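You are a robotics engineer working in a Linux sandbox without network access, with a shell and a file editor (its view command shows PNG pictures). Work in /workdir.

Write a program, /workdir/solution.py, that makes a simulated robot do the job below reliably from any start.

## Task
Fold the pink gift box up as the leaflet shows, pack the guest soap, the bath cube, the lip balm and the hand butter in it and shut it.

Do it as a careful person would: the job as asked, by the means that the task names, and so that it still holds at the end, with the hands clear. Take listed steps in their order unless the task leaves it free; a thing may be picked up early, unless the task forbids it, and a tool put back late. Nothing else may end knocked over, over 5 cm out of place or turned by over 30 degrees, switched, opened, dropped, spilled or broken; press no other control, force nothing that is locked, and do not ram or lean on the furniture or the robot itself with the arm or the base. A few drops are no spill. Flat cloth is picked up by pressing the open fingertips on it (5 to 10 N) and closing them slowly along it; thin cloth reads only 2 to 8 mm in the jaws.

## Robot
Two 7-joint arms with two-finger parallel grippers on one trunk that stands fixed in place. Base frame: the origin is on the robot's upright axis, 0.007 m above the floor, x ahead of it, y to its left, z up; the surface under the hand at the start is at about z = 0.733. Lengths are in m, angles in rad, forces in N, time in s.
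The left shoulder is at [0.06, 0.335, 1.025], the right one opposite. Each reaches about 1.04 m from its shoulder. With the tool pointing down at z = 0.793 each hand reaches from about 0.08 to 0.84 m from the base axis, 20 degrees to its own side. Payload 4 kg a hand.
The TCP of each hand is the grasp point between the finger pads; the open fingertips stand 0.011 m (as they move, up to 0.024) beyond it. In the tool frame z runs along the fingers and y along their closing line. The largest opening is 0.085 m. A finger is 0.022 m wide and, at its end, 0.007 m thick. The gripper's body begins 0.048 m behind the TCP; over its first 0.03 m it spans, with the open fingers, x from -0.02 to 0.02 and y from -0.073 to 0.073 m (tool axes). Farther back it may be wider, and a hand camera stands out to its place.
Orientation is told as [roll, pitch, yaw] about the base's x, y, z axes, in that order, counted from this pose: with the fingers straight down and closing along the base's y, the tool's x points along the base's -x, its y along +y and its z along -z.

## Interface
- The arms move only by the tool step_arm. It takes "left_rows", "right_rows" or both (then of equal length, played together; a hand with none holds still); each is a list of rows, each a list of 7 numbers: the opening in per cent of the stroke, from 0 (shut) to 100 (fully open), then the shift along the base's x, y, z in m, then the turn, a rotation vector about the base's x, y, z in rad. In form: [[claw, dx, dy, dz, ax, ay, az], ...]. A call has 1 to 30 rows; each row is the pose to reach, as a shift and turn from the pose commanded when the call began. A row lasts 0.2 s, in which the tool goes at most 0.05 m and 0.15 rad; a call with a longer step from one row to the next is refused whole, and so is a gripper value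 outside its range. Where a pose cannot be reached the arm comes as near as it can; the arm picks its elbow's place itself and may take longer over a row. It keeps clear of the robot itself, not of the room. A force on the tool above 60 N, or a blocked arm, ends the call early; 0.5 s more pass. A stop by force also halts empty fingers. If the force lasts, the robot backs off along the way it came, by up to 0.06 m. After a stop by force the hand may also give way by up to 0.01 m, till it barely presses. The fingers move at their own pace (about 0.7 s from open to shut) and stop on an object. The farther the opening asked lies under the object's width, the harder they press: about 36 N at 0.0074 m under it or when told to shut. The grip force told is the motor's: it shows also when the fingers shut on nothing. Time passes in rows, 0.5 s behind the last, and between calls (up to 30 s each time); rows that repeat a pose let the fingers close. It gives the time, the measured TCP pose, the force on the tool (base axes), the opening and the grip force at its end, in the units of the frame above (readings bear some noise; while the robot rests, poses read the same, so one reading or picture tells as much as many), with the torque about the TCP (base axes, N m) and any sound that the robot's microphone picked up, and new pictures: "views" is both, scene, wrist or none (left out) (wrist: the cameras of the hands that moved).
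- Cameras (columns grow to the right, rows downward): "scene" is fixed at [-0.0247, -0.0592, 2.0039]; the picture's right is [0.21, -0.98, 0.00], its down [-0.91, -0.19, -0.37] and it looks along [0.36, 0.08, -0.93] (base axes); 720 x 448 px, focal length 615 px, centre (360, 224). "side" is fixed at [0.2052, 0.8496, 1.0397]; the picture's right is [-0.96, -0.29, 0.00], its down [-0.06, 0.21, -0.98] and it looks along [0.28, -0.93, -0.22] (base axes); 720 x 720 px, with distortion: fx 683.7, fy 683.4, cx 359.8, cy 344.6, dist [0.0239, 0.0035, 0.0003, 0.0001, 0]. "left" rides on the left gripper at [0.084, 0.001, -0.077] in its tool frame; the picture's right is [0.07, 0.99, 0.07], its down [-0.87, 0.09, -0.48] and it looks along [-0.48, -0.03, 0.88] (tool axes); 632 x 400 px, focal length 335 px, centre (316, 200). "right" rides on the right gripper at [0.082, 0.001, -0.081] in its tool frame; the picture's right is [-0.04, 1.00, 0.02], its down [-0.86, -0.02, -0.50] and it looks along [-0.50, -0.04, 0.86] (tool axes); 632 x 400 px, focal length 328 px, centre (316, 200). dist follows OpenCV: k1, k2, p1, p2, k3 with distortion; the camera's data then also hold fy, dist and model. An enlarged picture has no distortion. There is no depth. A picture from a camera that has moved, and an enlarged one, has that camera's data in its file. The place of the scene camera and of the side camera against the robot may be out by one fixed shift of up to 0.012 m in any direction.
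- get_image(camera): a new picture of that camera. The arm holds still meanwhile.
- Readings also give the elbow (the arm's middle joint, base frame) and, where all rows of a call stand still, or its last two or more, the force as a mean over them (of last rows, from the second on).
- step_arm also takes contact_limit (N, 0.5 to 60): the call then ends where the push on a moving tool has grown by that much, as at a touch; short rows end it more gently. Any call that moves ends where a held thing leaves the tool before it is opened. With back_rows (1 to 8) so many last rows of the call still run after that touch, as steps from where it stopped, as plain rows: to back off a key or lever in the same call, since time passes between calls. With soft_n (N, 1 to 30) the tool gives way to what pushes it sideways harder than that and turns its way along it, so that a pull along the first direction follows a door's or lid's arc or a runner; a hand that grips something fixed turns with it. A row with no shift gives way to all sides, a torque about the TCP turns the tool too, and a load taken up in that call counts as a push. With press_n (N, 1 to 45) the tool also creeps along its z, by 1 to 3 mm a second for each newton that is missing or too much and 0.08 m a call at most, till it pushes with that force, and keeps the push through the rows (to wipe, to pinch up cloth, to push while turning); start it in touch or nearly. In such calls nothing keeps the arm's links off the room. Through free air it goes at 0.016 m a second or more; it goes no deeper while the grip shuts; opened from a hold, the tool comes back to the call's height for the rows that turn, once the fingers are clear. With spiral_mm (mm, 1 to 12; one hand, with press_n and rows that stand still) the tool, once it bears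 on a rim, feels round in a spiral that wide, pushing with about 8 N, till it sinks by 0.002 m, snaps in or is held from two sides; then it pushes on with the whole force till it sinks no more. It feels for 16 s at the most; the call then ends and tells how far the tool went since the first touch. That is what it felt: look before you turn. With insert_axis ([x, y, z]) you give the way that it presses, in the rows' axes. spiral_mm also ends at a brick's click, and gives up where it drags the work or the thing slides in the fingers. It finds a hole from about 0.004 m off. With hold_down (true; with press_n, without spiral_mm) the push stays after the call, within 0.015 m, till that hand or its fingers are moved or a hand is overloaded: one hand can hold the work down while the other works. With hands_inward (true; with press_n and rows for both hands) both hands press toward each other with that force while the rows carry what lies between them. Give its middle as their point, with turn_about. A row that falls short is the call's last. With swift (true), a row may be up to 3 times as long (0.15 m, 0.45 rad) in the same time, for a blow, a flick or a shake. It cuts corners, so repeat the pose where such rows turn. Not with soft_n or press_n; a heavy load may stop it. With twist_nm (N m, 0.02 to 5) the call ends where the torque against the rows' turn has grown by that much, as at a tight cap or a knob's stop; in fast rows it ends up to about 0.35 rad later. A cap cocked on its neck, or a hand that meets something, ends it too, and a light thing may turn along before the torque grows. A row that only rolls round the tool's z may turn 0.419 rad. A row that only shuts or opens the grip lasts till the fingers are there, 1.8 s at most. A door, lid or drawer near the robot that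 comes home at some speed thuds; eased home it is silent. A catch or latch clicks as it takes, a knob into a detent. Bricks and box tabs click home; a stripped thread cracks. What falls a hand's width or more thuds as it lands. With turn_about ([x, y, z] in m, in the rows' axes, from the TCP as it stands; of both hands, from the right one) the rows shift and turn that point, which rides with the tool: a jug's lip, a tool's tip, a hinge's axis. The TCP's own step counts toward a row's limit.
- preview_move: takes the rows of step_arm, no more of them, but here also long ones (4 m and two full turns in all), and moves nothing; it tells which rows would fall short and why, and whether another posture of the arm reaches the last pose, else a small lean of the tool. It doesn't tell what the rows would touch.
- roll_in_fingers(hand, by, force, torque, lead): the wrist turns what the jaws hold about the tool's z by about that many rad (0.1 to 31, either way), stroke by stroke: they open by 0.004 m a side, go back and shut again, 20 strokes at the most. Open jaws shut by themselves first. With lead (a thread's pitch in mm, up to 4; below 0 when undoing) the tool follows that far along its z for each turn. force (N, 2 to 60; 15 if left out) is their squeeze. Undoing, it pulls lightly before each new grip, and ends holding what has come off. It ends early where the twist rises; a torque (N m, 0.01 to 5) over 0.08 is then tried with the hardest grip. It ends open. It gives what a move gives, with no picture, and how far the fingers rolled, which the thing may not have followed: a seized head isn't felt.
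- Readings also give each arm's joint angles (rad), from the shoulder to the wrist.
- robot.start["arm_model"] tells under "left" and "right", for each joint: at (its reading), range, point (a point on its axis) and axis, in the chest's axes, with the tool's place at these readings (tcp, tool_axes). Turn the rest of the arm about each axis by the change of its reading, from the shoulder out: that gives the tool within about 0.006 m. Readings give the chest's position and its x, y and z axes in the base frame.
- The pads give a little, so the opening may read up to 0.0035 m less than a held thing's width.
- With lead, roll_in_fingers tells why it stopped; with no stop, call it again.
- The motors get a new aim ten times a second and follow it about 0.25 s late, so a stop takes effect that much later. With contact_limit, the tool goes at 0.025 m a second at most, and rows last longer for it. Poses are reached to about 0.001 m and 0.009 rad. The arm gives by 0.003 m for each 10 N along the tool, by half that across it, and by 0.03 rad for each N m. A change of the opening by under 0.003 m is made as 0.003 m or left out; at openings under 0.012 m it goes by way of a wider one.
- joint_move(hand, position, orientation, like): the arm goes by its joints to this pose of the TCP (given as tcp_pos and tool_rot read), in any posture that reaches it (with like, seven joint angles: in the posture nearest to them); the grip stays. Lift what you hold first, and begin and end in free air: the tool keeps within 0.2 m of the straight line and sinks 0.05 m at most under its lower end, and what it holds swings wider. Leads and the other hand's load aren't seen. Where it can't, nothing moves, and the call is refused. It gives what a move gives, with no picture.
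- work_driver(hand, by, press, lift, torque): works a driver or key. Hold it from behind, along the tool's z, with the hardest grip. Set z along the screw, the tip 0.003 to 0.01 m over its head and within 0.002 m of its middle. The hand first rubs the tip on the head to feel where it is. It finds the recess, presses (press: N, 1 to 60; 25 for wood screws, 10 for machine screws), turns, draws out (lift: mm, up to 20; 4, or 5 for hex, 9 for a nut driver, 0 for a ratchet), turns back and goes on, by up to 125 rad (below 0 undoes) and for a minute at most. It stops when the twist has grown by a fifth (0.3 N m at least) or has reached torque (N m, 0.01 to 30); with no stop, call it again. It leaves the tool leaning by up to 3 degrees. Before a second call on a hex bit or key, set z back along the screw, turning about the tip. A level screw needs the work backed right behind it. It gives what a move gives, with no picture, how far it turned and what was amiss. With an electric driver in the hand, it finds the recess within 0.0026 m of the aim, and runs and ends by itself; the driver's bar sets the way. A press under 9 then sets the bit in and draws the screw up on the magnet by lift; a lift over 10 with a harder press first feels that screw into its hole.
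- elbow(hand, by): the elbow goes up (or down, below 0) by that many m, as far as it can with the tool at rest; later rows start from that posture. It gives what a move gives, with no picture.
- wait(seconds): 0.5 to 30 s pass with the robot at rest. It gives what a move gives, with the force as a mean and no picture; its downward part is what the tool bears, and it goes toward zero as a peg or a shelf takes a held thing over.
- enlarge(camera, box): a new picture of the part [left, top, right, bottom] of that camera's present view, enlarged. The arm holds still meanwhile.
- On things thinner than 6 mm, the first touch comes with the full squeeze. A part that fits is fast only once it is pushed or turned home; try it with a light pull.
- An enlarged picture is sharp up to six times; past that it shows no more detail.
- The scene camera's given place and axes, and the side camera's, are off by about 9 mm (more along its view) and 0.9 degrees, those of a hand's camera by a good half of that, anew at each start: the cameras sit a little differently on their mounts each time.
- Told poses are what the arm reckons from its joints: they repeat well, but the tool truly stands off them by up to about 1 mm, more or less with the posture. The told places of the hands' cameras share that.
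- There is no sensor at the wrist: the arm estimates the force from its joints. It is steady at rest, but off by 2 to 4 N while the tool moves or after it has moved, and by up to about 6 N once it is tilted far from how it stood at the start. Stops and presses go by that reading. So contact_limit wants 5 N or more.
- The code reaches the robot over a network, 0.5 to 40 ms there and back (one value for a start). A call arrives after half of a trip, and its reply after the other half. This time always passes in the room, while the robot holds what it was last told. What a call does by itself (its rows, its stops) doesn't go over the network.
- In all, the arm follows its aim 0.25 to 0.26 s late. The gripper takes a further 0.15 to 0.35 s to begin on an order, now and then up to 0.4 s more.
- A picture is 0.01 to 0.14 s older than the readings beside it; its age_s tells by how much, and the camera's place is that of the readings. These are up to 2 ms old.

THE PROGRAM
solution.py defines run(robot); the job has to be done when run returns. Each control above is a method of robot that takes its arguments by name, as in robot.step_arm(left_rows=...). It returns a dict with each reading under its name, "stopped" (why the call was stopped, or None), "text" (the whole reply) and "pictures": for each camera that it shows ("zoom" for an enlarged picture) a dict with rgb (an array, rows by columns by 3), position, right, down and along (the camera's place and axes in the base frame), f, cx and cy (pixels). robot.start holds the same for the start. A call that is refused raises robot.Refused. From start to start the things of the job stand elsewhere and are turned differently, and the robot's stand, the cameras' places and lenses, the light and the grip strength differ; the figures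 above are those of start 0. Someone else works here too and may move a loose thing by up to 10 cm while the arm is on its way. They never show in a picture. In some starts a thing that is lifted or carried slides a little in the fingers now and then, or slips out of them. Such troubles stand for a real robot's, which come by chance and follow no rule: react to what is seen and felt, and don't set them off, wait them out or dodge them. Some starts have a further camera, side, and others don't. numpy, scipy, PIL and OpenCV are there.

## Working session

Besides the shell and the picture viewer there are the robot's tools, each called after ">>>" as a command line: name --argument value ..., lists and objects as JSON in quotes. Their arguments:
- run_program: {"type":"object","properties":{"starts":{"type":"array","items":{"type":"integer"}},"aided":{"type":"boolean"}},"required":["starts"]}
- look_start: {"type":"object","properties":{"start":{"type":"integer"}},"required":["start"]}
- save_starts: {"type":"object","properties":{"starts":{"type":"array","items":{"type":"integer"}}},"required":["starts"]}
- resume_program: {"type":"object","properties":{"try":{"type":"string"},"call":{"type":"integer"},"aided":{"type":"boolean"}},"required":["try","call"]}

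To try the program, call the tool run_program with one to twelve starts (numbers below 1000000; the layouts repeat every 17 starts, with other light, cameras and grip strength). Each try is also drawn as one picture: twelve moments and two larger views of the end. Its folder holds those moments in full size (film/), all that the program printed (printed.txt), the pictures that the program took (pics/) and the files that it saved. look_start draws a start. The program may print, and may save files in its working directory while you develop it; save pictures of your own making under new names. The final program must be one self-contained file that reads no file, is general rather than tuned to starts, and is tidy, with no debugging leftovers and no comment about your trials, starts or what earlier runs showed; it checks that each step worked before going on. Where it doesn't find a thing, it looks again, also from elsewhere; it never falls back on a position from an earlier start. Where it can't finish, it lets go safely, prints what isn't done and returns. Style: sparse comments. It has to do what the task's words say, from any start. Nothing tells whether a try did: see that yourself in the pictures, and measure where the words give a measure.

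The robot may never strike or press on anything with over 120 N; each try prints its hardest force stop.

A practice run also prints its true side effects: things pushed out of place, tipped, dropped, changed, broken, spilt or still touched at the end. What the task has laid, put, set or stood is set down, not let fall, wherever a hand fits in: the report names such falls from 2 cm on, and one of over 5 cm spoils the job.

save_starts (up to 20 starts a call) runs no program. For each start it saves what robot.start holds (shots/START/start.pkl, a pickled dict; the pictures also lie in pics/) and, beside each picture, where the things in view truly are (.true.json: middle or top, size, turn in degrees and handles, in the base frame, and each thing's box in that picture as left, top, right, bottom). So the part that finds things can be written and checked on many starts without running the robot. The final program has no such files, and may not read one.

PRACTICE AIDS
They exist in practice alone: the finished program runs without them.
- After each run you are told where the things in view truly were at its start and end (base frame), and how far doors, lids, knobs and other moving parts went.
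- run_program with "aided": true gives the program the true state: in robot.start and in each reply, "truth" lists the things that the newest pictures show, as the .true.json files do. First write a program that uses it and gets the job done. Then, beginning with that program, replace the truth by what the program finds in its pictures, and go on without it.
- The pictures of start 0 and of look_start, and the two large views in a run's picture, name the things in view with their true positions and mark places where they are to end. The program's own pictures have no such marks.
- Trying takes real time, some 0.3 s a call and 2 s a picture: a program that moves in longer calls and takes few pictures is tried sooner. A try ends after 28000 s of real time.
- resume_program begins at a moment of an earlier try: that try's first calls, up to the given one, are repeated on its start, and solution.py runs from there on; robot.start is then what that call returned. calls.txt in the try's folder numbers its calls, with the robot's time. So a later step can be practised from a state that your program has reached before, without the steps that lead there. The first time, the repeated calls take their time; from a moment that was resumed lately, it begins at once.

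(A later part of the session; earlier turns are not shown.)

```bash
cd /workdir/dev; cat b_eyes.py
```

```text
TAB_SLOTS = [np.add([(-2, -11), (-2, 11), (2, 11), (2, -11)], (x, y)) for x in (-83.7, 83.7) for y in (-28.6, 28.6)]


def draw_blank():
    """Which panel lies where on the flat blank, in cells of half a mm from (-220, -120)."""
    cells = np.full((800, 880), -1, np.int32)
    for i, (*_, outline) in enumerate(PANELS.values()):
        cv2.fillPoly(cells, [np.int32(np.add(outline, (220, 120)) * 2)], i)
    return cv2.fillPoly(cells, np.int32(np.add(TAB_SLOTS, (220, 120)) * 2), -1)


BLANK = draw_blank()


def panel_at(places):
    column, row = np.moveaxis(np.clip((places + (220, 120)) * 2, 0, (879, 799)).astype(int), -1, 0)
    return BLANK[row, column]


def make_marks():
    """Points round all panels and slots: their panel, place and outward direction, and which are on cuts or slots."""
    loops = [(i, outline, False) for i, (*_, outline) in enumerate(PANELS.values())]
    loops += [(0, outline, True) for outline in TAB_SLOTS]
    marks = []
    for panel, loop, slot in loops:
        for a, b in zip(np.array(loop), np.roll(loop, -1, 0)):
            length = np.linalg.norm(b - a)
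            out = vec(b[1] - a[1], a[0] - b[0]) / length
            for place in np.linspace(a, b, 2 * int(np.ceil(length / 7)) + 1)[1::2]:
                cut = panel_at(place + out) < 0
                marks.append((panel, (*(place if cut else place + out), 0), (*out, 0), cut, slot))
    return SimpleNamespace(**dict(zip(('panel', 'place', 'out', 'cut', 'slot'), map(np.array, zip(*marks)))))


MARKS = make_marks()


def panel_frames(box):
    """For each panel, the 4x4 matrix from the middle layer of the flat blank to the base frame."""
    frames = {'table': np.eye(4)}
    frames['table'][:3] = np.c_[rot(z=box['yaw']), (box['x'], box['y'], box['z'] + CARD / 2)]
    for name, (parent, point, axis, _) in PANELS.items():
        turn, point = rot(*vec(*axis) * box[name]), vec(*point, 0)
        frames[name] = frames[parent] @ np.vstack([np.c_[turn, point - turn @ point], (0, 0, 0, 1)])
    return np.array([frames[name] for name in PANELS])


def box_distance(a, b):
    return np.hypot(a['x'] - b['x'], a['y'] - b['y']) + 2 * abs(a['yaw'] - b['yaw'])


def carried(frames, points):
    return np.einsum('nij,nj->ni', frames[:, :3, :3], points) + frames[:, :3, 3]


def first_hit(frames, eye, points):
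    """How far behind each point the line of sight first meets the card."""
    start = np.einsum('kji,kj->ki', frames[:, :3, :3], eye - frames[:, :3, 3])[:, None]
    distance = np.linalg.norm(points - eye, axis=1)
    way = (points - eye) / distance[:, None] @ frames[:, :3, :3]
    run = (vec(-1.4, 1.4)[:, None, None] - start[..., 2]) / (way[..., 2] + 1e-12)
    hit = panel_at(start[..., :2] + run[..., None] * way[..., :2]) == np.arange(len(frames))[:, None]
    return np.where(hit & (run > 0), run, np.inf).min((0, 1)) - distance


class View:
    """A picture with its camera, corrected by `trim`, and the balls that stand for the hands in it."""

    def __init__(self, camera, picture, trim, balls):
        self.camera, self.picture, self.balls = camera, picture, balls
        self.rgb = cv2.GaussianBlur(np.float32(picture['rgb']), (0, 0), .7)
        red, green, blue = cv2.split(self.rgb)
        glare = np.clip((red - 235) / 15, 0, 1)
        self.pink = red - green - np.maximum(0, green - blue - 35 * glare) + 20 * glare
        self.middle = vec(picture['cx'], picture['cy']) - .5
        self.mount(trim)

    def mount(self, trim):
        axes = np.array([self.picture[k] for k in ('right', 'down', 'along')])
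        self.eye = 1000 * vec(*self.picture['position']) + trim[:3] @ axes
        self.axes = rot(*trim[3:6]) @ axes
        self.focal = self.picture['f'] * (1 + trim[6] / 100)

    def project(self, points):
        seen = (points - self.eye) @ self.axes.T
        return self.middle + self.focal * seen[..., :2] / np.maximum(seen[..., 2:], 1)

    def sight(self, pixels):
        return (pixels - self.middle) / self.focal @ self.axes[:2] + self.axes[2]

    def shows(self, points):
        """Whether the points lie in the picture, with no hand in front of them."""
        pixels = self.project(points)
        way, to_ball = points - self.eye, self.balls[:, :3] - self.eye
        along, square = way @ to_ball.T, (way ** 2).sum(1)[:, None]
        part = np.clip(along / square, 0, 1)
        clear = (to_ball ** 2).sum(1) - 2 * part * along + part ** 2 * square > self.balls[:, 3] ** 2
        return clear.all(1) & (pixels > 4).all(1) & (pixels < vec(*self.pink.shape[::-1]) - 5).all(1)

    def sample(self, image, pixels, border=cv2.BORDER_CONSTANT):
        return cv2.remap(image, np.float32(pixels), None, cv2.INTER_LINEAR, borderMode=border)

    def edges(self, frames, panels=None):
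        """The marks at which this view should show pink giving way to the table or to a cut edge."""
        chosen = np.isin(MARKS.panel, [i for i, name in enumerate(PANELS) if panels is None or name in panels])
        own = frames[MARKS.panel]
        facing = np.einsum('ni,ni->n', own[:, :3, 2], self.eye - own[:, :3, 3])
        local = MARKS.place + np.outer(np.sign(facing), (0, 0, CARD / 2))
        i = np.flatnonzero(chosen & (abs(facing) > 2) & self.shows(carried(own, local)))
        own, local, out = own[i], local[i], MARKS.out[i]
        points = carried(own, local)
        pixels = self.project(points)
        normal = (self.project(carried(own, local + np.cross(out, (0, 0, 1)))) - pixels)[:, ::-1] * (1, -1)
        normal /= np.linalg.norm(normal, axis=1)[:, None] + 1e-9
        slope = ((self.project(carried(own, local + out)) - pixels) * normal).sum(1)
        normal *= np.sign(slope)[:, None]
        rim = ((self.project(carried(own, local * (1, 1, -1))) - pixels) * normal).sum(1).clip(0) * MARKS.cut[i]
        scale = self.focal / ((points - self.eye) @ self.axes[2])
        across = normal @ self.axes[:2] / scale[:, None]

        def hit(outward):
            return first_hit(frames, self.eye, points + across * np.reshape(outward, (-1, 1)))

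        bare = np.isinf(hit(rim + .7 + .5 * scale)) & np.isinf(hit(rim + 3.5))
        striped = (MARKS.slot[i] | (rim > 2)) & (hit(2) > 1) & (abs(slope) > .15)
        keep = (hit(0) > -2) & np.isfinite(hit(-2.5 - scale * ~MARKS.cut[i])) & (bare | striped)
        found = dict(panel=MARKS.panel[i], local=local, points=points, pixels=pixels, normal=normal, scale=scale)
        return SimpleNamespace(**{key: value[keep] for key, value in found.items()})

    def cover(self, frames):
        """How much more pink than table lies within the box's silhouette."""
        rows, columns = np.mgrid[6:self.pink.shape[0]:12, 6:self.pink.shape[1]:12].reshape(2, -1)
        inside = np.isfinite(first_hit(frames, self.eye, self.eye + self.sight(np.c_[columns, rows])))
        return np.clip(self.pink[rows, columns] / 20, -1, 1) @ inside

    def misses(self, edges, reach):
        """How many pixels outward of each edge the pink truly ends; infinite if not within `reach` mm."""
        if not len(edges.scale):
            return np.zeros(0)
        limit = np.minimum(1.5 + reach * edges.scale, 45)
        steps = np.arange(-int(limit.max()) - 2, int(limit.max()) + 3)
        pixels = edges.pixels[:, None] + steps[:, None] * edges.normal[:, None]
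        line = self.sample(self.pink, pixels, cv2.BORDER_REPLICATE)
        inside, outside, drop = line[:, :-4], line[:, 4:], line[:, :-2] - line[:, 2:]
        before, here, after = drop[:, :-2], drop[:, 1:-1], drop[:, 2:]
        ends = (here >= before) & (here > after) & (inside - outside > 12) & (outside < .5 * inside) & (inside > -8)
        miss = steps[2:-2] + (after - before) / np.maximum(2 * (2 * here - before - after), 1e-6)
        miss = np.where(ends & (abs(miss) < limit[:, None]), miss, np.inf)
        return miss[np.arange(len(miss)), abs(miss).argmin(1)]


def with_children(names):
    names = set(names)
    for name, (parent, *_) in PANELS.items():
        if parent in names:
            names.add(name)
    return names


def agreement(views, box, reach):
    """How many of the box's edge points are seen where they should be, and how many there are."""
    frames = panel_frames(box)
    misses = np.concatenate([view.misses(view.edges(frames), reach) for view in views])
    return np.isfinite(misses).sum(), len(misses)


def fit_box(views, box, leeway, panels=None, reaches=(16, 12, 8, 5, 3, 2), trims=None):
    """Fits the values named in `leeway`, and the cameras' `trims` if given, to the edges in the views."""
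    box, trims = dict(box), trims or {}
    spread = np.r_[list(leeway.values()), [4, 4, 5, .5, .5, .5, 1] * len(trims)]
    total = np.concatenate([np.zeros(len(leeway)), *trims.values()])
    for reach in reaches:
        frames = panel_frames(box)
        nudged = [panel_frames({**box, name: box[name] + .1}) for name in leeway]
        rows, misses, noise, width = [], [], [], []
        for view in views:
            edges = view.edges(frames, panels)
            miss = view.misses(edges, reach)
            moved = [view.project(carried(other[edges.panel], edges.local)) for other in nudged]
            for camera in trims:
                for nudge in np.eye(7) * .1 * (camera == view.camera):
                    view.mount(trims[view.camera] + nudge)
                    moved.append(view.project(edges.points))
            found = np.isfinite(miss)
            rows.append(10 * ((np.array(moved) - edges.pixels) * edges.normal).sum(2).T[found])
            misses.append(miss[found])
            noise.append(2 * np.hypot(1, edges.scale[found]))
            width.append(.5 + reach / 4 * edges.scale[found])
        rows, misses, noise, width = map(np.concatenate, (rows, misses, noise, width))
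        change = np.zeros(len(total))
        for _ in range(4):
            weighted = rows.T / (noise ** 2 * (1 + ((misses - rows @ change) / width) ** 2))
            change = np.linalg.solve(weighted @ rows + np.diag(spread ** -2.), weighted @ misses - total / spread ** 2)
        total += change
        for name, by in zip(leeway, change):
            box[name] += by
        for trim, by in zip(trims.values(), change[len(leeway):].reshape(-1, 7)):
            trim += by
        for view in views if trims else ():
            view.mount(trims[view.camera])
    return box


def match(views, box):
    seen, count = agreement(views, box, 1.5)
    return seen / (count + 10)


def likeness(views, box):
    seen, count = agreement(views, box, 2.)
    return seen - .4 * count + .4 * sum(view.cover(panel_frames(box)) for view in views)


def scan_crease(views, box, name):
    """The angle of this crease that the views bear out best, with a leaning to the expected one."""
    angles = span(*{'floor': (0, 40, 2), 'back wall': (0, 120, 2), 'lid': (-21, 96, 3)}.get(name, (-52, 140, 4)))
    return max(angles, key=lambda a: likeness(views, {**box, name: a}) - .15 * abs(a - box[name]))


def track_box(views, box, folded):
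    """Follows the box from where it was last seen; `folded` holds the creases that moved and their likely angles."""
    box = {**box, **folded}
    pose = {'x': 8, 'y': 8, 'yaw': 3}
    box = fit_box(views, box, pose, set(PANELS) - with_children(folded))
    for name in PANELS:
        if name in folded:
            box[name] = scan_crease(views, box, name)
    angles = {name: 8 if name in folded else 3 for name in PANELS if name != 'floor' or name in folded}
    return fit_box(views, box, {**pose, **angles}, reaches=(8, 5, 3, 2, 2))


def search_box(views, box, reach, turn):
    """The place and yaw, out of a wide range, at which most of the card falls on pink."""
    cell, margin, size = 8, 36, 2 * (reach // 8) + 1
    steps = cell * (np.arange(size + 2 * margin) - size // 2 - margin)
    origin = vec(box['x'], box['y'], box['z'] + CARD / 2)
    grid = origin + np.stack(np.meshgrid(steps, steps, cell * np.arange(29), indexing='ij'), -1)
    pink = sum(view.sample(np.clip(view.pink / 12, -1, 1), view.project(grid).reshape(len(steps), -1, 2))
               for view in views).reshape(grid.shape[:3])
    found = []
    for yaw in box['yaw'] + span(-turn, turn, 4):
        points = carried(panel_frames({**box, 'yaw': yaw})[MARKS.panel], MARKS.place - 5 * MARKS.out)[::3]
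        cells = np.rint((points - origin) / cell + (margin, margin, 0)).astype(int).clip(0)
        score = sum(pink[i:i + size, j:j + size, k] for i, j, k in cells)
        x, y = origin[:2] + steps[margin + np.array(np.unravel_index(score.argmax(), score.shape))]
        found.append((score.max(), x, y, yaw))
    return {**box, **dict(zip(('x', 'y', 'yaw'), max(found)[1:]))}


def free_table(views, box):
    """A function that tells how far places lie within the free part of the table; outside it is below 0."""
    corner, cell = vec(0, -500), 4
    grid = np.dstack([corner + cell * np.dstack(np.mgrid[:240, :350]), np.full((240, 350), box['z'])])
    under_blank = panel_at(((grid - (box['x'], box['y'], 0)) @ rot(z=box['yaw']))[..., :2]) >= 0
    free = cv2.dilate(np.uint8(under_blank), np.ones((3, 3), np.uint8))
    for view in views:
        edges = view.edges(panel_frames(box))
        if len(edges.scale) > 30:
            red, _, blue = cv2.split(view.rgb)
            tint = (blue - red) / (blue + red + 20)
            table = np.median(view.sample(tint, [edges.pixels + 15 * edges.normal * edges.scale[:, None]]))
            shown = view.shows(grid.reshape(-1, 3)).reshape(free.shape)
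            free |= shown & (view.sample(tint, view.project(grid)) > .7 * table - .025)
    for operation, size in ((cv2.MORPH_CLOSE, 3), (cv2.MORPH_OPEN, 15)):
        free = cv2.morphologyEx(free, operation, np.ones((size, size), np.uint8))
    room = cell * (cv2.distanceTransform(free, cv2.DIST_L2, 5) - cv2.distanceTransform(1 - free, cv2.DIST_L2, 5))
    return lambda places: room[tuple(np.clip(np.rint((places - corner) / cell), 0, (239, 349)).astype(int).T)]


def spot_gifts(view, name, table):
    """The footprints of whatever has this gift's colour and about its size, the nearest in hue first."""
    gift = GIFTS[name]
    hue, saturation, value = cv2.split(cv2.cvtColor(view.rgb / 255, cv2.COLOR_RGB2HSV))
    least = np.interp(hue, (10, 22), (.8, gift.saturation))
    mask = np.uint8((abs(hue - gift.hue) < gift.hue_range) & (saturation > least) & (saturation * value > .04))
    mask = cv2.morphologyEx(cv2.medianBlur(mask, 3), cv2.MORPH_CLOSE, np.ones((5, 5), np.uint8))
    found = []
    for contour in cv2.findContours(mask, cv2.RETR_EXTERNAL, cv2.CHAIN_APPROX_NONE)[0]:
        hull = cv2.convexHull(contour)[:, 0]
        rays = view.sight(hull)
        if cv2.contourArea(hull) < 30 or rays[:, 2].max() > -.2:
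            continue
        layers = [np.float32(view.eye[:2] + rays[:, :2] * (table + z - view.eye[2]) / rays[:, 2:])
                  for z in gift.colour_heights]
        area, outline = cv2.intersectConvexConvex(*layers)
        if .3 < area / gift.area < 1.8:
            place, (a, b), angle = cv2.minAreaRect(outline)
            own = cv2.fillConvexPoly(np.zeros_like(mask), hull, 1) & mask
            found.append(SimpleNamespace(place=vec(*place), outline=outline, length=max(a, b), width=min(a, b),
                                         yaw=angle + 90 * (a > b), is_round=area < .87 * a * b,
                                         off_hue=abs(np.median(hue[own > 0]) - gift.hue)))
    return sorted(found, key=lambda spot: spot.off_hue)


def hand_balls(aim, whole):
    """Rows of x, y, z and radius that cover the fingers, and with `whole` also the hand and forearm."""
    tip, half = tip_offset(aim[6]), aim[6] / 2
    balls = [(0, s * (half + y), tip - z, r) for s in (-1, 1)
             for y, z, r in ((4, 8, 15), (8, 25, 18), (14, 45, 24), (24, 70, 28))]
    if whole:
        balls += [(0, 0, -90, 48), (0, 0, -150, 55), (0, 0, -220, 55), (0, 0, -290, 60), (75, 0, -100, 45)]
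    place, axes = tool_pose(aim)
    return np.array([(*(place + axes @ ball[:3]), ball[3]) for ball in balls])
```

```bash
cd /workdir/dev; sed -n 1,400p c_job.py
```

```text
class Job:
    def __init__(self, robot):
        self.robot = robot
        self.arms = Arms(robot)
        self.trims = {camera: np.zeros(7) for camera in CAMERAS}
        self.box = {'x': 450., 'y': 150., 'z': 740., 'yaw': -90., **dict.fromkeys(PANELS, 0.)}
        self.pincher = None

    @property
    def origin(self):
        return vec(self.box['x'], self.box['y'], self.box['z'])

    def at(self, hand, x, y, z, out=0., back=0., spin=0., gap=0., point=(0, 0, 0), box=None):
        """The aim that puts `point` (from the fingertips, hand upright) at a place in the box frame.

        x and the lean `out` count toward the hand's own side; `spin` turns its camera inward.
        """
        s, box = SIDE[hand], box or self.box
        tip = vec(s * x, y, z) - rot(-back, s * out) @ (vec(*point) * (s, 1, 1))
        frame = rot(z=box['yaw'])
        lean = frame @ vec(s * out, back, 0)
        return np.r_[frame @ tip + (box['x'], box['y'], box['z']), lean[:2], box['yaw'] + 90 - s * spin, gap]

    def shifted(self, hand, x=0., y=0., z=0., gap=None):
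        aim = self.arms.aim[hand].copy()
        aim[:3] += rot(z=self.box['yaw']) @ vec(SIDE[hand] * x, y, z)
        if gap is not None:
            aim[6] = gap
        return aim

    def in_box_frame(self, point):
        return (point - self.origin) @ rot(z=self.box['yaw'])

    def tip(self, hand):
        return self.in_box_frame(self.arms.measured(hand)[:3])

    def go(self, hand, *aims, **options):
        self.both(**{hand: aims}, **options)

    def both(self, **options):
        ways = {h: options.pop(h) for h in SIDE if h in options}
        stop = self.arms.move(ways, **options)
        check(not stop, f'an arm was stopped: {stop}')

    def hover(self, hand, *aims, **options):
        """Goes to a last aim that lies in free air, and makes up for any shortfall on the way."""
        self.go(hand, *aims, hold=1, **options)
        if np.linalg.norm((self.arms.measured(hand) - aims[-1])[:6]) > 1.5:
            self.arms.aim[hand] = self.arms.measured(hand)
            self.go(hand, aims[-1], **options)

    def lookout(self, hand, box=None):
        return self.at(hand, 170, -10, 175, 42, 0, 90, 60, box=box)

    def stand_back(self, hand, *way):
        self.hover(hand, *way, self.lookout(hand))

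    def side_view(self, hand, z):
        """The aim from which the hand's camera sees the whole box with its lid, slantwise from the side."""
        return self.at(hand, 180, -10, z, 72, 0, 90, 85)

    def press(self, hand, x, y, force, out=35, back=0, step=10):
        self.go(hand, self.at(hand, x, y, CARD + 2.5 - .42 * force, out, back), step=step)

    def touch(self, hand, aim):
        """Lowers the hand toward the aim till it meets something; gives the height of its fingertips."""
        stop = self.arms.move({hand: aim}, step=2.5, contact_limit=6)
        check('force' in (stop or ''), 'the table was not felt where the cameras show it')
        return self.arms.measured(hand)[2]

    def let_go(self):
        """Opens what is gripped, and draws both hands out and away from the box."""
        self.pincher = None
        for hand in sorted(SIDE, key=self.arms.grips):
            aim = self.arms.measured(hand)
            if aim[2] < self.box['z'] + 165 or SIDE[hand] * self.tip(hand)[0] < 140:
                if self.arms.grips(hand):
                    aim[6] = min(85, self.arms.gap(hand) + 18)
                    self.arms.move({hand: aim}, hold=3)
                out = raised(aim, 4) - np.r_[80 * tool_pose(aim)[1][:, 2], 0, 0, 0, 0]
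                way = [raised(aim, 4), out, raised(out, max(0, self.box['z'] + 150 - out[2]))]
                self.arms.move({hand: way}, step=25)
                self.arms.move({hand: self.shifted(hand, x=max(0, 170 - SIDE[hand] * self.tip(hand)[0]))})
                self.arms.move({hand: self.lookout(hand, self.squared())})

    def attempt(self, step, *arguments, creases=(), tries=3):
        """Does the step; after a failure lets go, looks how the `creases` stand and does it again."""
        for _ in range(tries - 1):
            try:
                return step(*arguments)
            except Failed as trouble:
                self.let_go()
                if 'reach' in str(trouble):
                    self.limber_right_arm()
                self.look({name: self.box[name] for name in creases})
        return step(*arguments)

    def views(self, *cameras):
        self.arms.wait(.5)
        aims = {h: self.arms.measured(h, np.r_[self.arms.aim[h][:6], self.arms.gap(h)]) for h in SIDE}
        return [View(camera, self.robot.get_image(camera=camera)['pictures'][camera], self.trims[camera],
                     np.vstack([hand_balls(aims[h], h != camera) for h in SIDE])) for camera in cameras]

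    def look(self, folded=None):
        """Finds the box anew, with the creases in `folded` near the angles given; tells how far it has moved."""
        folded, before = folded or {}, self.box
        views = self.views(*SIDE)
        box = track_box(views, before, folded)
        if match(views, box) < .7:
            views += self.views('scene')
            guesses = [search_box(views, {**before, **folded}, *scope) for scope in ((16, 0), (144, 40))]
            found = [box] + [track_box(views, guess, folded) for guess in guesses]
            box = max(found, key=lambda other: likeness(views, other))
        check(match(views, box) > .45, 'the box does not look as it should')
        self.box = box
        return box_distance(box, before)

    def squared(self):
        return {**self.box, 'x': max(390, self.box['x']), 'yaw': np.clip(self.box['yaw'], -102, -82)}

    def park(self, middle):
        """Takes the hands to both sides of this y, where their cameras overlook the table."""
        aims = {h: vec(410, middle - 300 * s, 1000, 0, -45 * s, -90 * s, 85) for h, s in SIDE.items()}
        for hand in sorted(SIDE, key=lambda h: SIDE[h] * (aims[h][1] - self.arms.aim[h][1])):
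            if self.arms.reading[hand + '_joint angles'][6] < 0:
                self.arms.unwind(hand, aims[hand])
            else:
                self.go(hand, aims[hand])

    def sight_blank(self):
        """Searches all the table for the flat blank; gives the views if it is found."""
        views = self.views(*CAMERAS)
        trims = {camera: trim.copy() for camera, trim in self.trims.items()}
        box = fit_box(views, search_box(views, {**self.box, 'yaw': -90}, 360, 180),
                      {'x': 20, 'y': 20, 'z': 6, 'yaw': 5}, reaches=(25, 16, 10, 6, 4, 2), trims=trims)
        if match(views, box) < .65:
            return []
        self.box, self.trims = box, trims
        return views

    def find_blank(self):
        for middle in (170, 20, 270):
            self.park(middle)
            views = self.sight_blank()
            if views:
                self.both(**{h: self.lookout(h, self.squared()) for h in SIDE})
                return views + self.sight_blank()
        raise Failed('the flat box was not found')

    def place_blank(self):
        """Slides the blank to where both arms reach it well and nothing is in their way."""
        room = free_table(self.find_blank(), self.box)
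        outline = np.vstack([MARKS.place[MARKS.cut][::2, :2], HAND_ROOM])

        def bother(box):
            space = room(outline @ rot(z=-box['yaw'])[:2, :2] + (box['x'], box['y'])).min()
            ease = min(reach_margin(aim[0], self.at(*aim, box=box)) for aim in HARDEST_AIMS) if space > -20 else -50
            return (3 * max(0, 16 - space) + max(0, 25 - ease) + .1 * max(0, box['y'] - 200)
                    + .4 * abs(box['yaw'] + 92) + max(0, abs(box['yaw'] + 92) - 8) - .3 * min(space, 30))

        near = [{**self.box, 'x': self.box['x'] + x, 'y': self.box['y'] + y, 'yaw': yaw}
                for x, y, yaw in product(span(-72, 72, 6), span(-72, 72, 12), span(-100, -84, 4))]
        goal = min(near, key=lambda box: bother(box) + .03 * box_distance(box, self.box))
        for _ in range(3):
            self.attempt(self.push_blank, goal)
            if box_distance(self.box, goal) < 16:
                break
        check(abs(self.box['yaw'] - goal['yaw']) < 15, 'the flat box could not be turned square')

    def in_notch(self, hand, room, z, box=None):
        """The aim with the fingertips beside the flat blank, in the corner between a side and an ear."""
        return self.at(hand, 147.5 + room, -SIDE[hand] * (62 + room), z + 1, 0, 8, 90, box=box)

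    def push_blank(self, goal):
        """Feels the table's height beside the flat blank, and slides that along loosely between the hands."""
        for _ in range(3):
            self.both(**{h: self.in_notch(h, 8, 80) for h in SIDE})
            before = self.box
            self.sight_blank()
            if box_distance(self.box, before) < 25:
                break
        self.both(**{h: self.in_notch(h, 8, 20) for h in SIDE}, step=25)
        felt = {h: self.touch(h, self.in_notch(h, 8, -22)) - self.in_notch(h, 8, 0)[2] for h in SIDE}
        check(abs(felt['left'] - felt['right']) < 3, 'the hands felt the table at different heights')
        way = [{**self.box, **{key: self.box[key] + part * (goal[key] - self.box[key]) for key in ('x', 'y', 'yaw')}}
               for part in np.linspace(0, 1, 9)]
        self.both(**{h: [self.in_notch(h, 2.5, felt[h], box) for box in way] for h in SIDE}, step=12, hold=1)
        self.box = {**way[-1], 'z': self.box['z'] + np.mean(list(felt.values()))}
        self.both(**{h: [self.in_notch(h, 8, 6), self.in_notch(h, 8, 50), self.lookout(h)] for h in SIDE})
        views = self.views(*CAMERAS)
        self.box = fit_box(views, search_box(views, self.box, 120, 60), {'x': 20, 'y': 20, 'yaw': 5}, trims=self.trims)

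    def trim_cameras(self):
        """Finds how the cameras sit on their mounts, from views of the flat blank with the hands turned three ways."""
        views = self.views(*CAMERAS)
        for hand in SIDE:
            for y, spin in ((-10, 0), (110, 180)):
                aims = [self.at(hand, 70, y, 140, out, 0, spin, 60) for out in (10, 20, 30, 40)]
                self.arms.move({hand: max(aims, key=lambda aim: min(40, reach_margin(hand, aim)))})
                views += self.views(hand)
            self.stand_back(hand)
        trims = {camera: trim.copy() for camera, trim in self.trims.items()}
        box = fit_box(views, {**self.box, **dict.fromkeys(PANELS, 0.)}, {'x': 20, 'y': 20, 'yaw': 5}, trims=trims)
        check(match(views, box) > .75, 'the views of the flat box do not agree')
        self.box, self.trims = box, trims

    def front_edge(self, angle, bite, above=0.):
        """The right hand's aim with the inner edge of a pad against the blank's front edge."""
        y, z = polar(165.4 - bite, angle)
        return self.at('right', 30, 54 - y, z + above - .3, 0, -7, 90, 30, point=(0, -15, 0))

    def feel_table(self):
        self.go('right', self.front_edge(0, -9, 10), step=25)
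        return self.touch('right', self.front_edge(0, -9, -12)) - self.origin[2] - 2.6

    def break_back_crease(self):
        """Lifts the front half by its edge, so that it stays a little off the table."""
        self.both(left=self.at('left', 0, 84, 40, 35, 8), right=self.front_edge(0, -9, 50))
        check(self.look() < 12, 'the box was moved')
        table = self.feel_table()
        self.go('left', self.at('left', 0, 84, 12, 35, 8), step=20)
        self.press('left', 0, 84, 22, back=8)
        self.go('right', self.front_edge(0, -8, table), self.front_edge(0, 10, table), step=5)
        self.go('right', *[self.front_edge(a, 10, table) for a in (1, 3, *span(6, 46, 5))], step=15)
        self.arms.wait(2.5)
        self.go('right', *[self.front_edge(a, b) for a, b in ((38, 10), (30, 9), (24, 6), (22, -14))], step=15)
        self.hover('right', self.at('right', 30, -125, 70, self.off_trunk(), -15, 180))
        self.look({'floor': 16})
        check(self.box['floor'] > 9, 'its front half did not come off the table')

    def off_trunk(self):
        """How far the right hand leans out before the box, so that its arm clears the robot's trunk."""
        return np.interp(self.box['y'], (170, 330), (0, 25))

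    def behind_wall(self, end, angle, radius, x, out, lean):
        """The right hand's aim with its fingertips on the outside of the front (end -1) or back (1) wall."""
        y, z = vec(54, 1.5) + polar(radius, angle) + polar(finger_standoff(end, angle + lean), angle - 90)
        return self.at('right', x, end * y, z, out, end * lean, 90 if end > 0 else 180)

    def overfold_wall(self, end, x, out, lean, goal):
        """Presses a wall that lies at 128 degrees on to `goal` and lets its crease set."""
        angle = 128.
        for _ in range(20):
            force = np.linalg.norm(self.arms.force('right'))
            y, z = polar(np.clip(min(.9 * (goal - angle), .6 * (30 - force)), 0, 12), angle + 88)
            self.go('right', self.shifted('right', y=end * y, z=z), step=6)
            y, z = self.tip('right')[1:] * (end, 1) - (54, 1.5)
            radius = np.hypot(y, z)
            angle = np.degrees(np.arctan2(z, y) + np.arcsin(finger_standoff(end, goal + lean) / radius))
            if angle > goal - 1:
                break
        self.go('right', self.behind_wall(end, goal + 5, radius, x, out, lean))
        self.arms.wait(7)

    def lift_front_wall(self):
        """Presses the floor down again while the front wall rests on a fingertip, and lifts that on."""
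        def under(angle, bite):
            y, z = polar(57.4 - bite, angle)
            return self.at('right', 30, -54 - y, z, self.off_trunk(), -22, 180, point=(0, 11, 12))

        self.go('right', under(26, -22), under(25, 8), step=15)
        self.go('left', self.at('left', 0, 84, 45, 35), self.at('left', 30, 15, 40, 35), step=25)
        self.press('left', 30, 15, 28, step=6)
        self.go('right', *[under(a, np.interp(a, (25, 50), (10, 6))) for a in span(25, 60, 8)], step=8)
        self.box.update({'floor': 0., 'back wall': self.box['floor']})
        self.look({'front wall': 54})
        check(self.box['front wall'] > 35, 'the front wall slid off the finger')

    def raise_front_wall(self):
        self.break_back_crease()
        self.lift_front_wall()
        out = self.off_trunk()
        arc = [self.behind_wall(-1, a, 46, 30, out, 22) for a in span(65, 128, 10)]
        self.go('right', *arc, step=10)
        self.overfold_wall(-1, 30, out, 22, 147)
        self.go('right', *arc[:2:-1], self.at('right', 30, -88, 52, out, -18, 180), step=10)
        self.stand_back('right', self.shifted('right', z=60))
        self.pin_left_side()
        self.box.update({hand + ' front ear': -12. for hand in SIDE})
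        self.look({'front wall': 86})
        check(self.box['front wall'] > 70, 'the front wall does not stay up')

    def pin_left_side(self):
        self.go('left', self.shifted('left', z=30), self.at('left', 138, 0, 20, 42))
        self.press('left', 138, 0, 32, 42)

    def raise_back_wall(self):
        def flap(angle, x=52):
            return self.behind_wall(1, angle, 184, x, 55, 0)

        if self.tip('left')[2] > 20:
            self.pin_left_side()
        self.go('right', flap(32, 105), flap(8, 105))
        rise = [flap(a) for a in span(8, 130, 7)]
        slide = [self.behind_wall(1, a, r, 0, 26, 18) for a, r in ((130, 184), (127, 100), (126, 45))]
        self.go('right', *rise, step=24)
        self.go('right', *slide, step=20)
        self.overfold_wall(1, 0, 26, 18, 150)
        self.go('right', *slide[::-1], step=15)
        self.go('right', *rise[:7:-1], step=24)
        self.stand_back('right', self.shifted('right', x=120))
        self.stand_back('left', self.shifted('left', z=80))
        self.box.update({hand + ' back ear': -20. for hand in SIDE})
        self.look({'back wall': 88})
        check(self.box['back wall'] > 75, 'the back wall does not stay up')

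    def pinch_front_wall(self, hand, z=22):
        """Has this hand hold the box by its front wall, in place of the other."""
        if self.pincher == hand:
            return
        self.let_front_wall_go()
        y = -54 - 35 / np.tan(np.radians(self.box['front wall']))
        self.hover(hand, self.at(hand, 75, y, 85, 28, 0, 90, 30))
        check(self.look() < 10, 'the box was moved')
        self.go(hand, self.at(hand, 40, y, z, 28, 0, 90, 30), step=20)
        self.go(hand, self.at(hand, 40, -54, z, 28, 0, 90, 0), hold=4)
        self.go(hand, self.shifted(hand, z=-2))
        check(self.arms.grips(hand), 'the front wall is not between the fingers')
        self.pincher, self.box['front wall'] = hand, 90.
        self.look()

    def let_front_wall_go(self):
        hand, self.pincher = self.pincher, None
        if hand:
            self.go(hand, self.shifted(hand, z=3, gap=30), hold=3)
            self.stand_back(hand, self.at(hand, 70, -54, 85, 28, 0, 90, 30),
                            self.at(hand, 130, -54, 130, 35, 0, 90, 30))
            self.look()

    def fold_front_ear(self, hand):
        arc = [self.at(hand, *(vec(87.5, -54) + polar(40, a)), 22, 8, np.interp(a, (-65, 30), (10, 0)))
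               for a in span(-65, 140, 15)]
        self.go(hand, self.at(hand, 130, -80, 100, 8, 10), raised(arc[0], 50))
        self.go(hand, *arc, step=15)
        self.arms.wait(6)
        self.go(hand, *arc[:7:-1], step=15)
        self.go(hand, self.shifted(hand, x=15, z=60))

    def fold_back_ear(self, hand):
        push = [self.at(hand, *(vec(87.5, 55) + polar(42, -a)), np.interp(a, (0, 50), (18, 22)), 52, 5,
                        point=(-6.5, -11, 0)) for a in span(-70, 50, 15)]
        self.go(hand, self.at(hand, 175, 30, 50, 48), self.at(hand, 162, 114, 34, 52, 5), push[0])
        self.go(hand, *push, self.at(hand, 110, 21, 17, 48, -8), step=15)
        arc = [self.at(hand, *(vec(87.5, 54) + polar(38, -a)), 16, out, -14)
               for a, out in ((70, 40), (90, 25), (110, 15), (130, 10), (143, 10))]
        self.go(hand, *arc, step=12)
        self.arms.wait(6)
        self.go(hand, *arc[::-1], self.at(hand, 120, 15, 16, 40, -14), step=15)
        self.stand_back(hand, self.at(hand, 190, 0, 60, 40))

    def fold_ears(self, hand):
        ears = {hand + ' front ear': self.fold_front_ear, hand + ' back ear': self.fold_back_ear}
        self.pinch_front_wall(OTHER[hand])
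        for ear, fold in ears.items():
            if self.box[ear] < 70:
                fold(hand)
        self.stand_back(hand)
        self.look({'back wall': 80, **dict.fromkeys(ears, 92)})
        check(min(self.box[ear] for ear in ears) > 70, f'the {hand} ears do not stay folded')

    def right_back_wall(self, hand):
        """Stands the back wall upright again with the tuck flap between the open fingers."""
        def fork(y, x=52):
            return self.at(hand, x, y, 184, 55, 0, 90, 80)

        self.pinch_front_wall(OTHER[hand])
        now = self.on_lid(0, 0, 22)[0]
        self.go(hand, fork(now, 150), fork(now, 100))
        self.go(hand, fork(now), fork(-12), step=20)
        self.arms.wait(3)
        self.go(hand, fork(20), step=8)
        self.go(hand, fork(80), fork(90), fork(94), fork(97), step=25)
        self.stand_back(hand, fork(75), fork(75, 150))
        self.look({'back wall': 88})
        check(80 < self.box['back wall'] < 100, 'the back wall does not stand upright')

    def finger(self, hand, place, out, gap):
        """The aim that puts the back of the inner finger at this x and z."""
        return self.at(hand, place[0], -6, place[1], out, 0, 0, gap, point=(-gap / 2 - 8, 0, 0))

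    def sweep(self, hand, start, end, gap):
        return [self.finger(hand, WALL_FOOT + polar(101, a), 42, gap) for a in span(start, end, 8)]

    def lift_side(self, hand):
        """Gets a finger under the side panel; while that lies flat, the other hand tips the box up."""
        holder = OTHER[hand]
        if self.box[hand + ' outer wall'] < 25:
            self.pinch_front_wall(holder)
            grip = self.arms.aim[holder].copy()
            self.both(**{hand: [self.finger(hand, (232, 75), 42, 0), self.finger(hand, (226, 25), 42, 0)],
                         holder: [grip, self.at(holder, 40, -54, 35, 37, 0, 90)]})
            self.go(hand, self.finger(hand, (194, 25), 42, 0), step=15)
            self.go(holder, grip)
        else:
            self.go(hand, self.finger(hand, (225, 130), 35, 0), self.finger(hand, (220, 30), 42, 0))
        self.go(hand, *self.sweep(hand, 15, 45, 0), step=15)
        self.box.update({hand + ' wall top': 6., hand + ' inner wall': 6.})
        self.look({hand + ' outer wall': 42})
```

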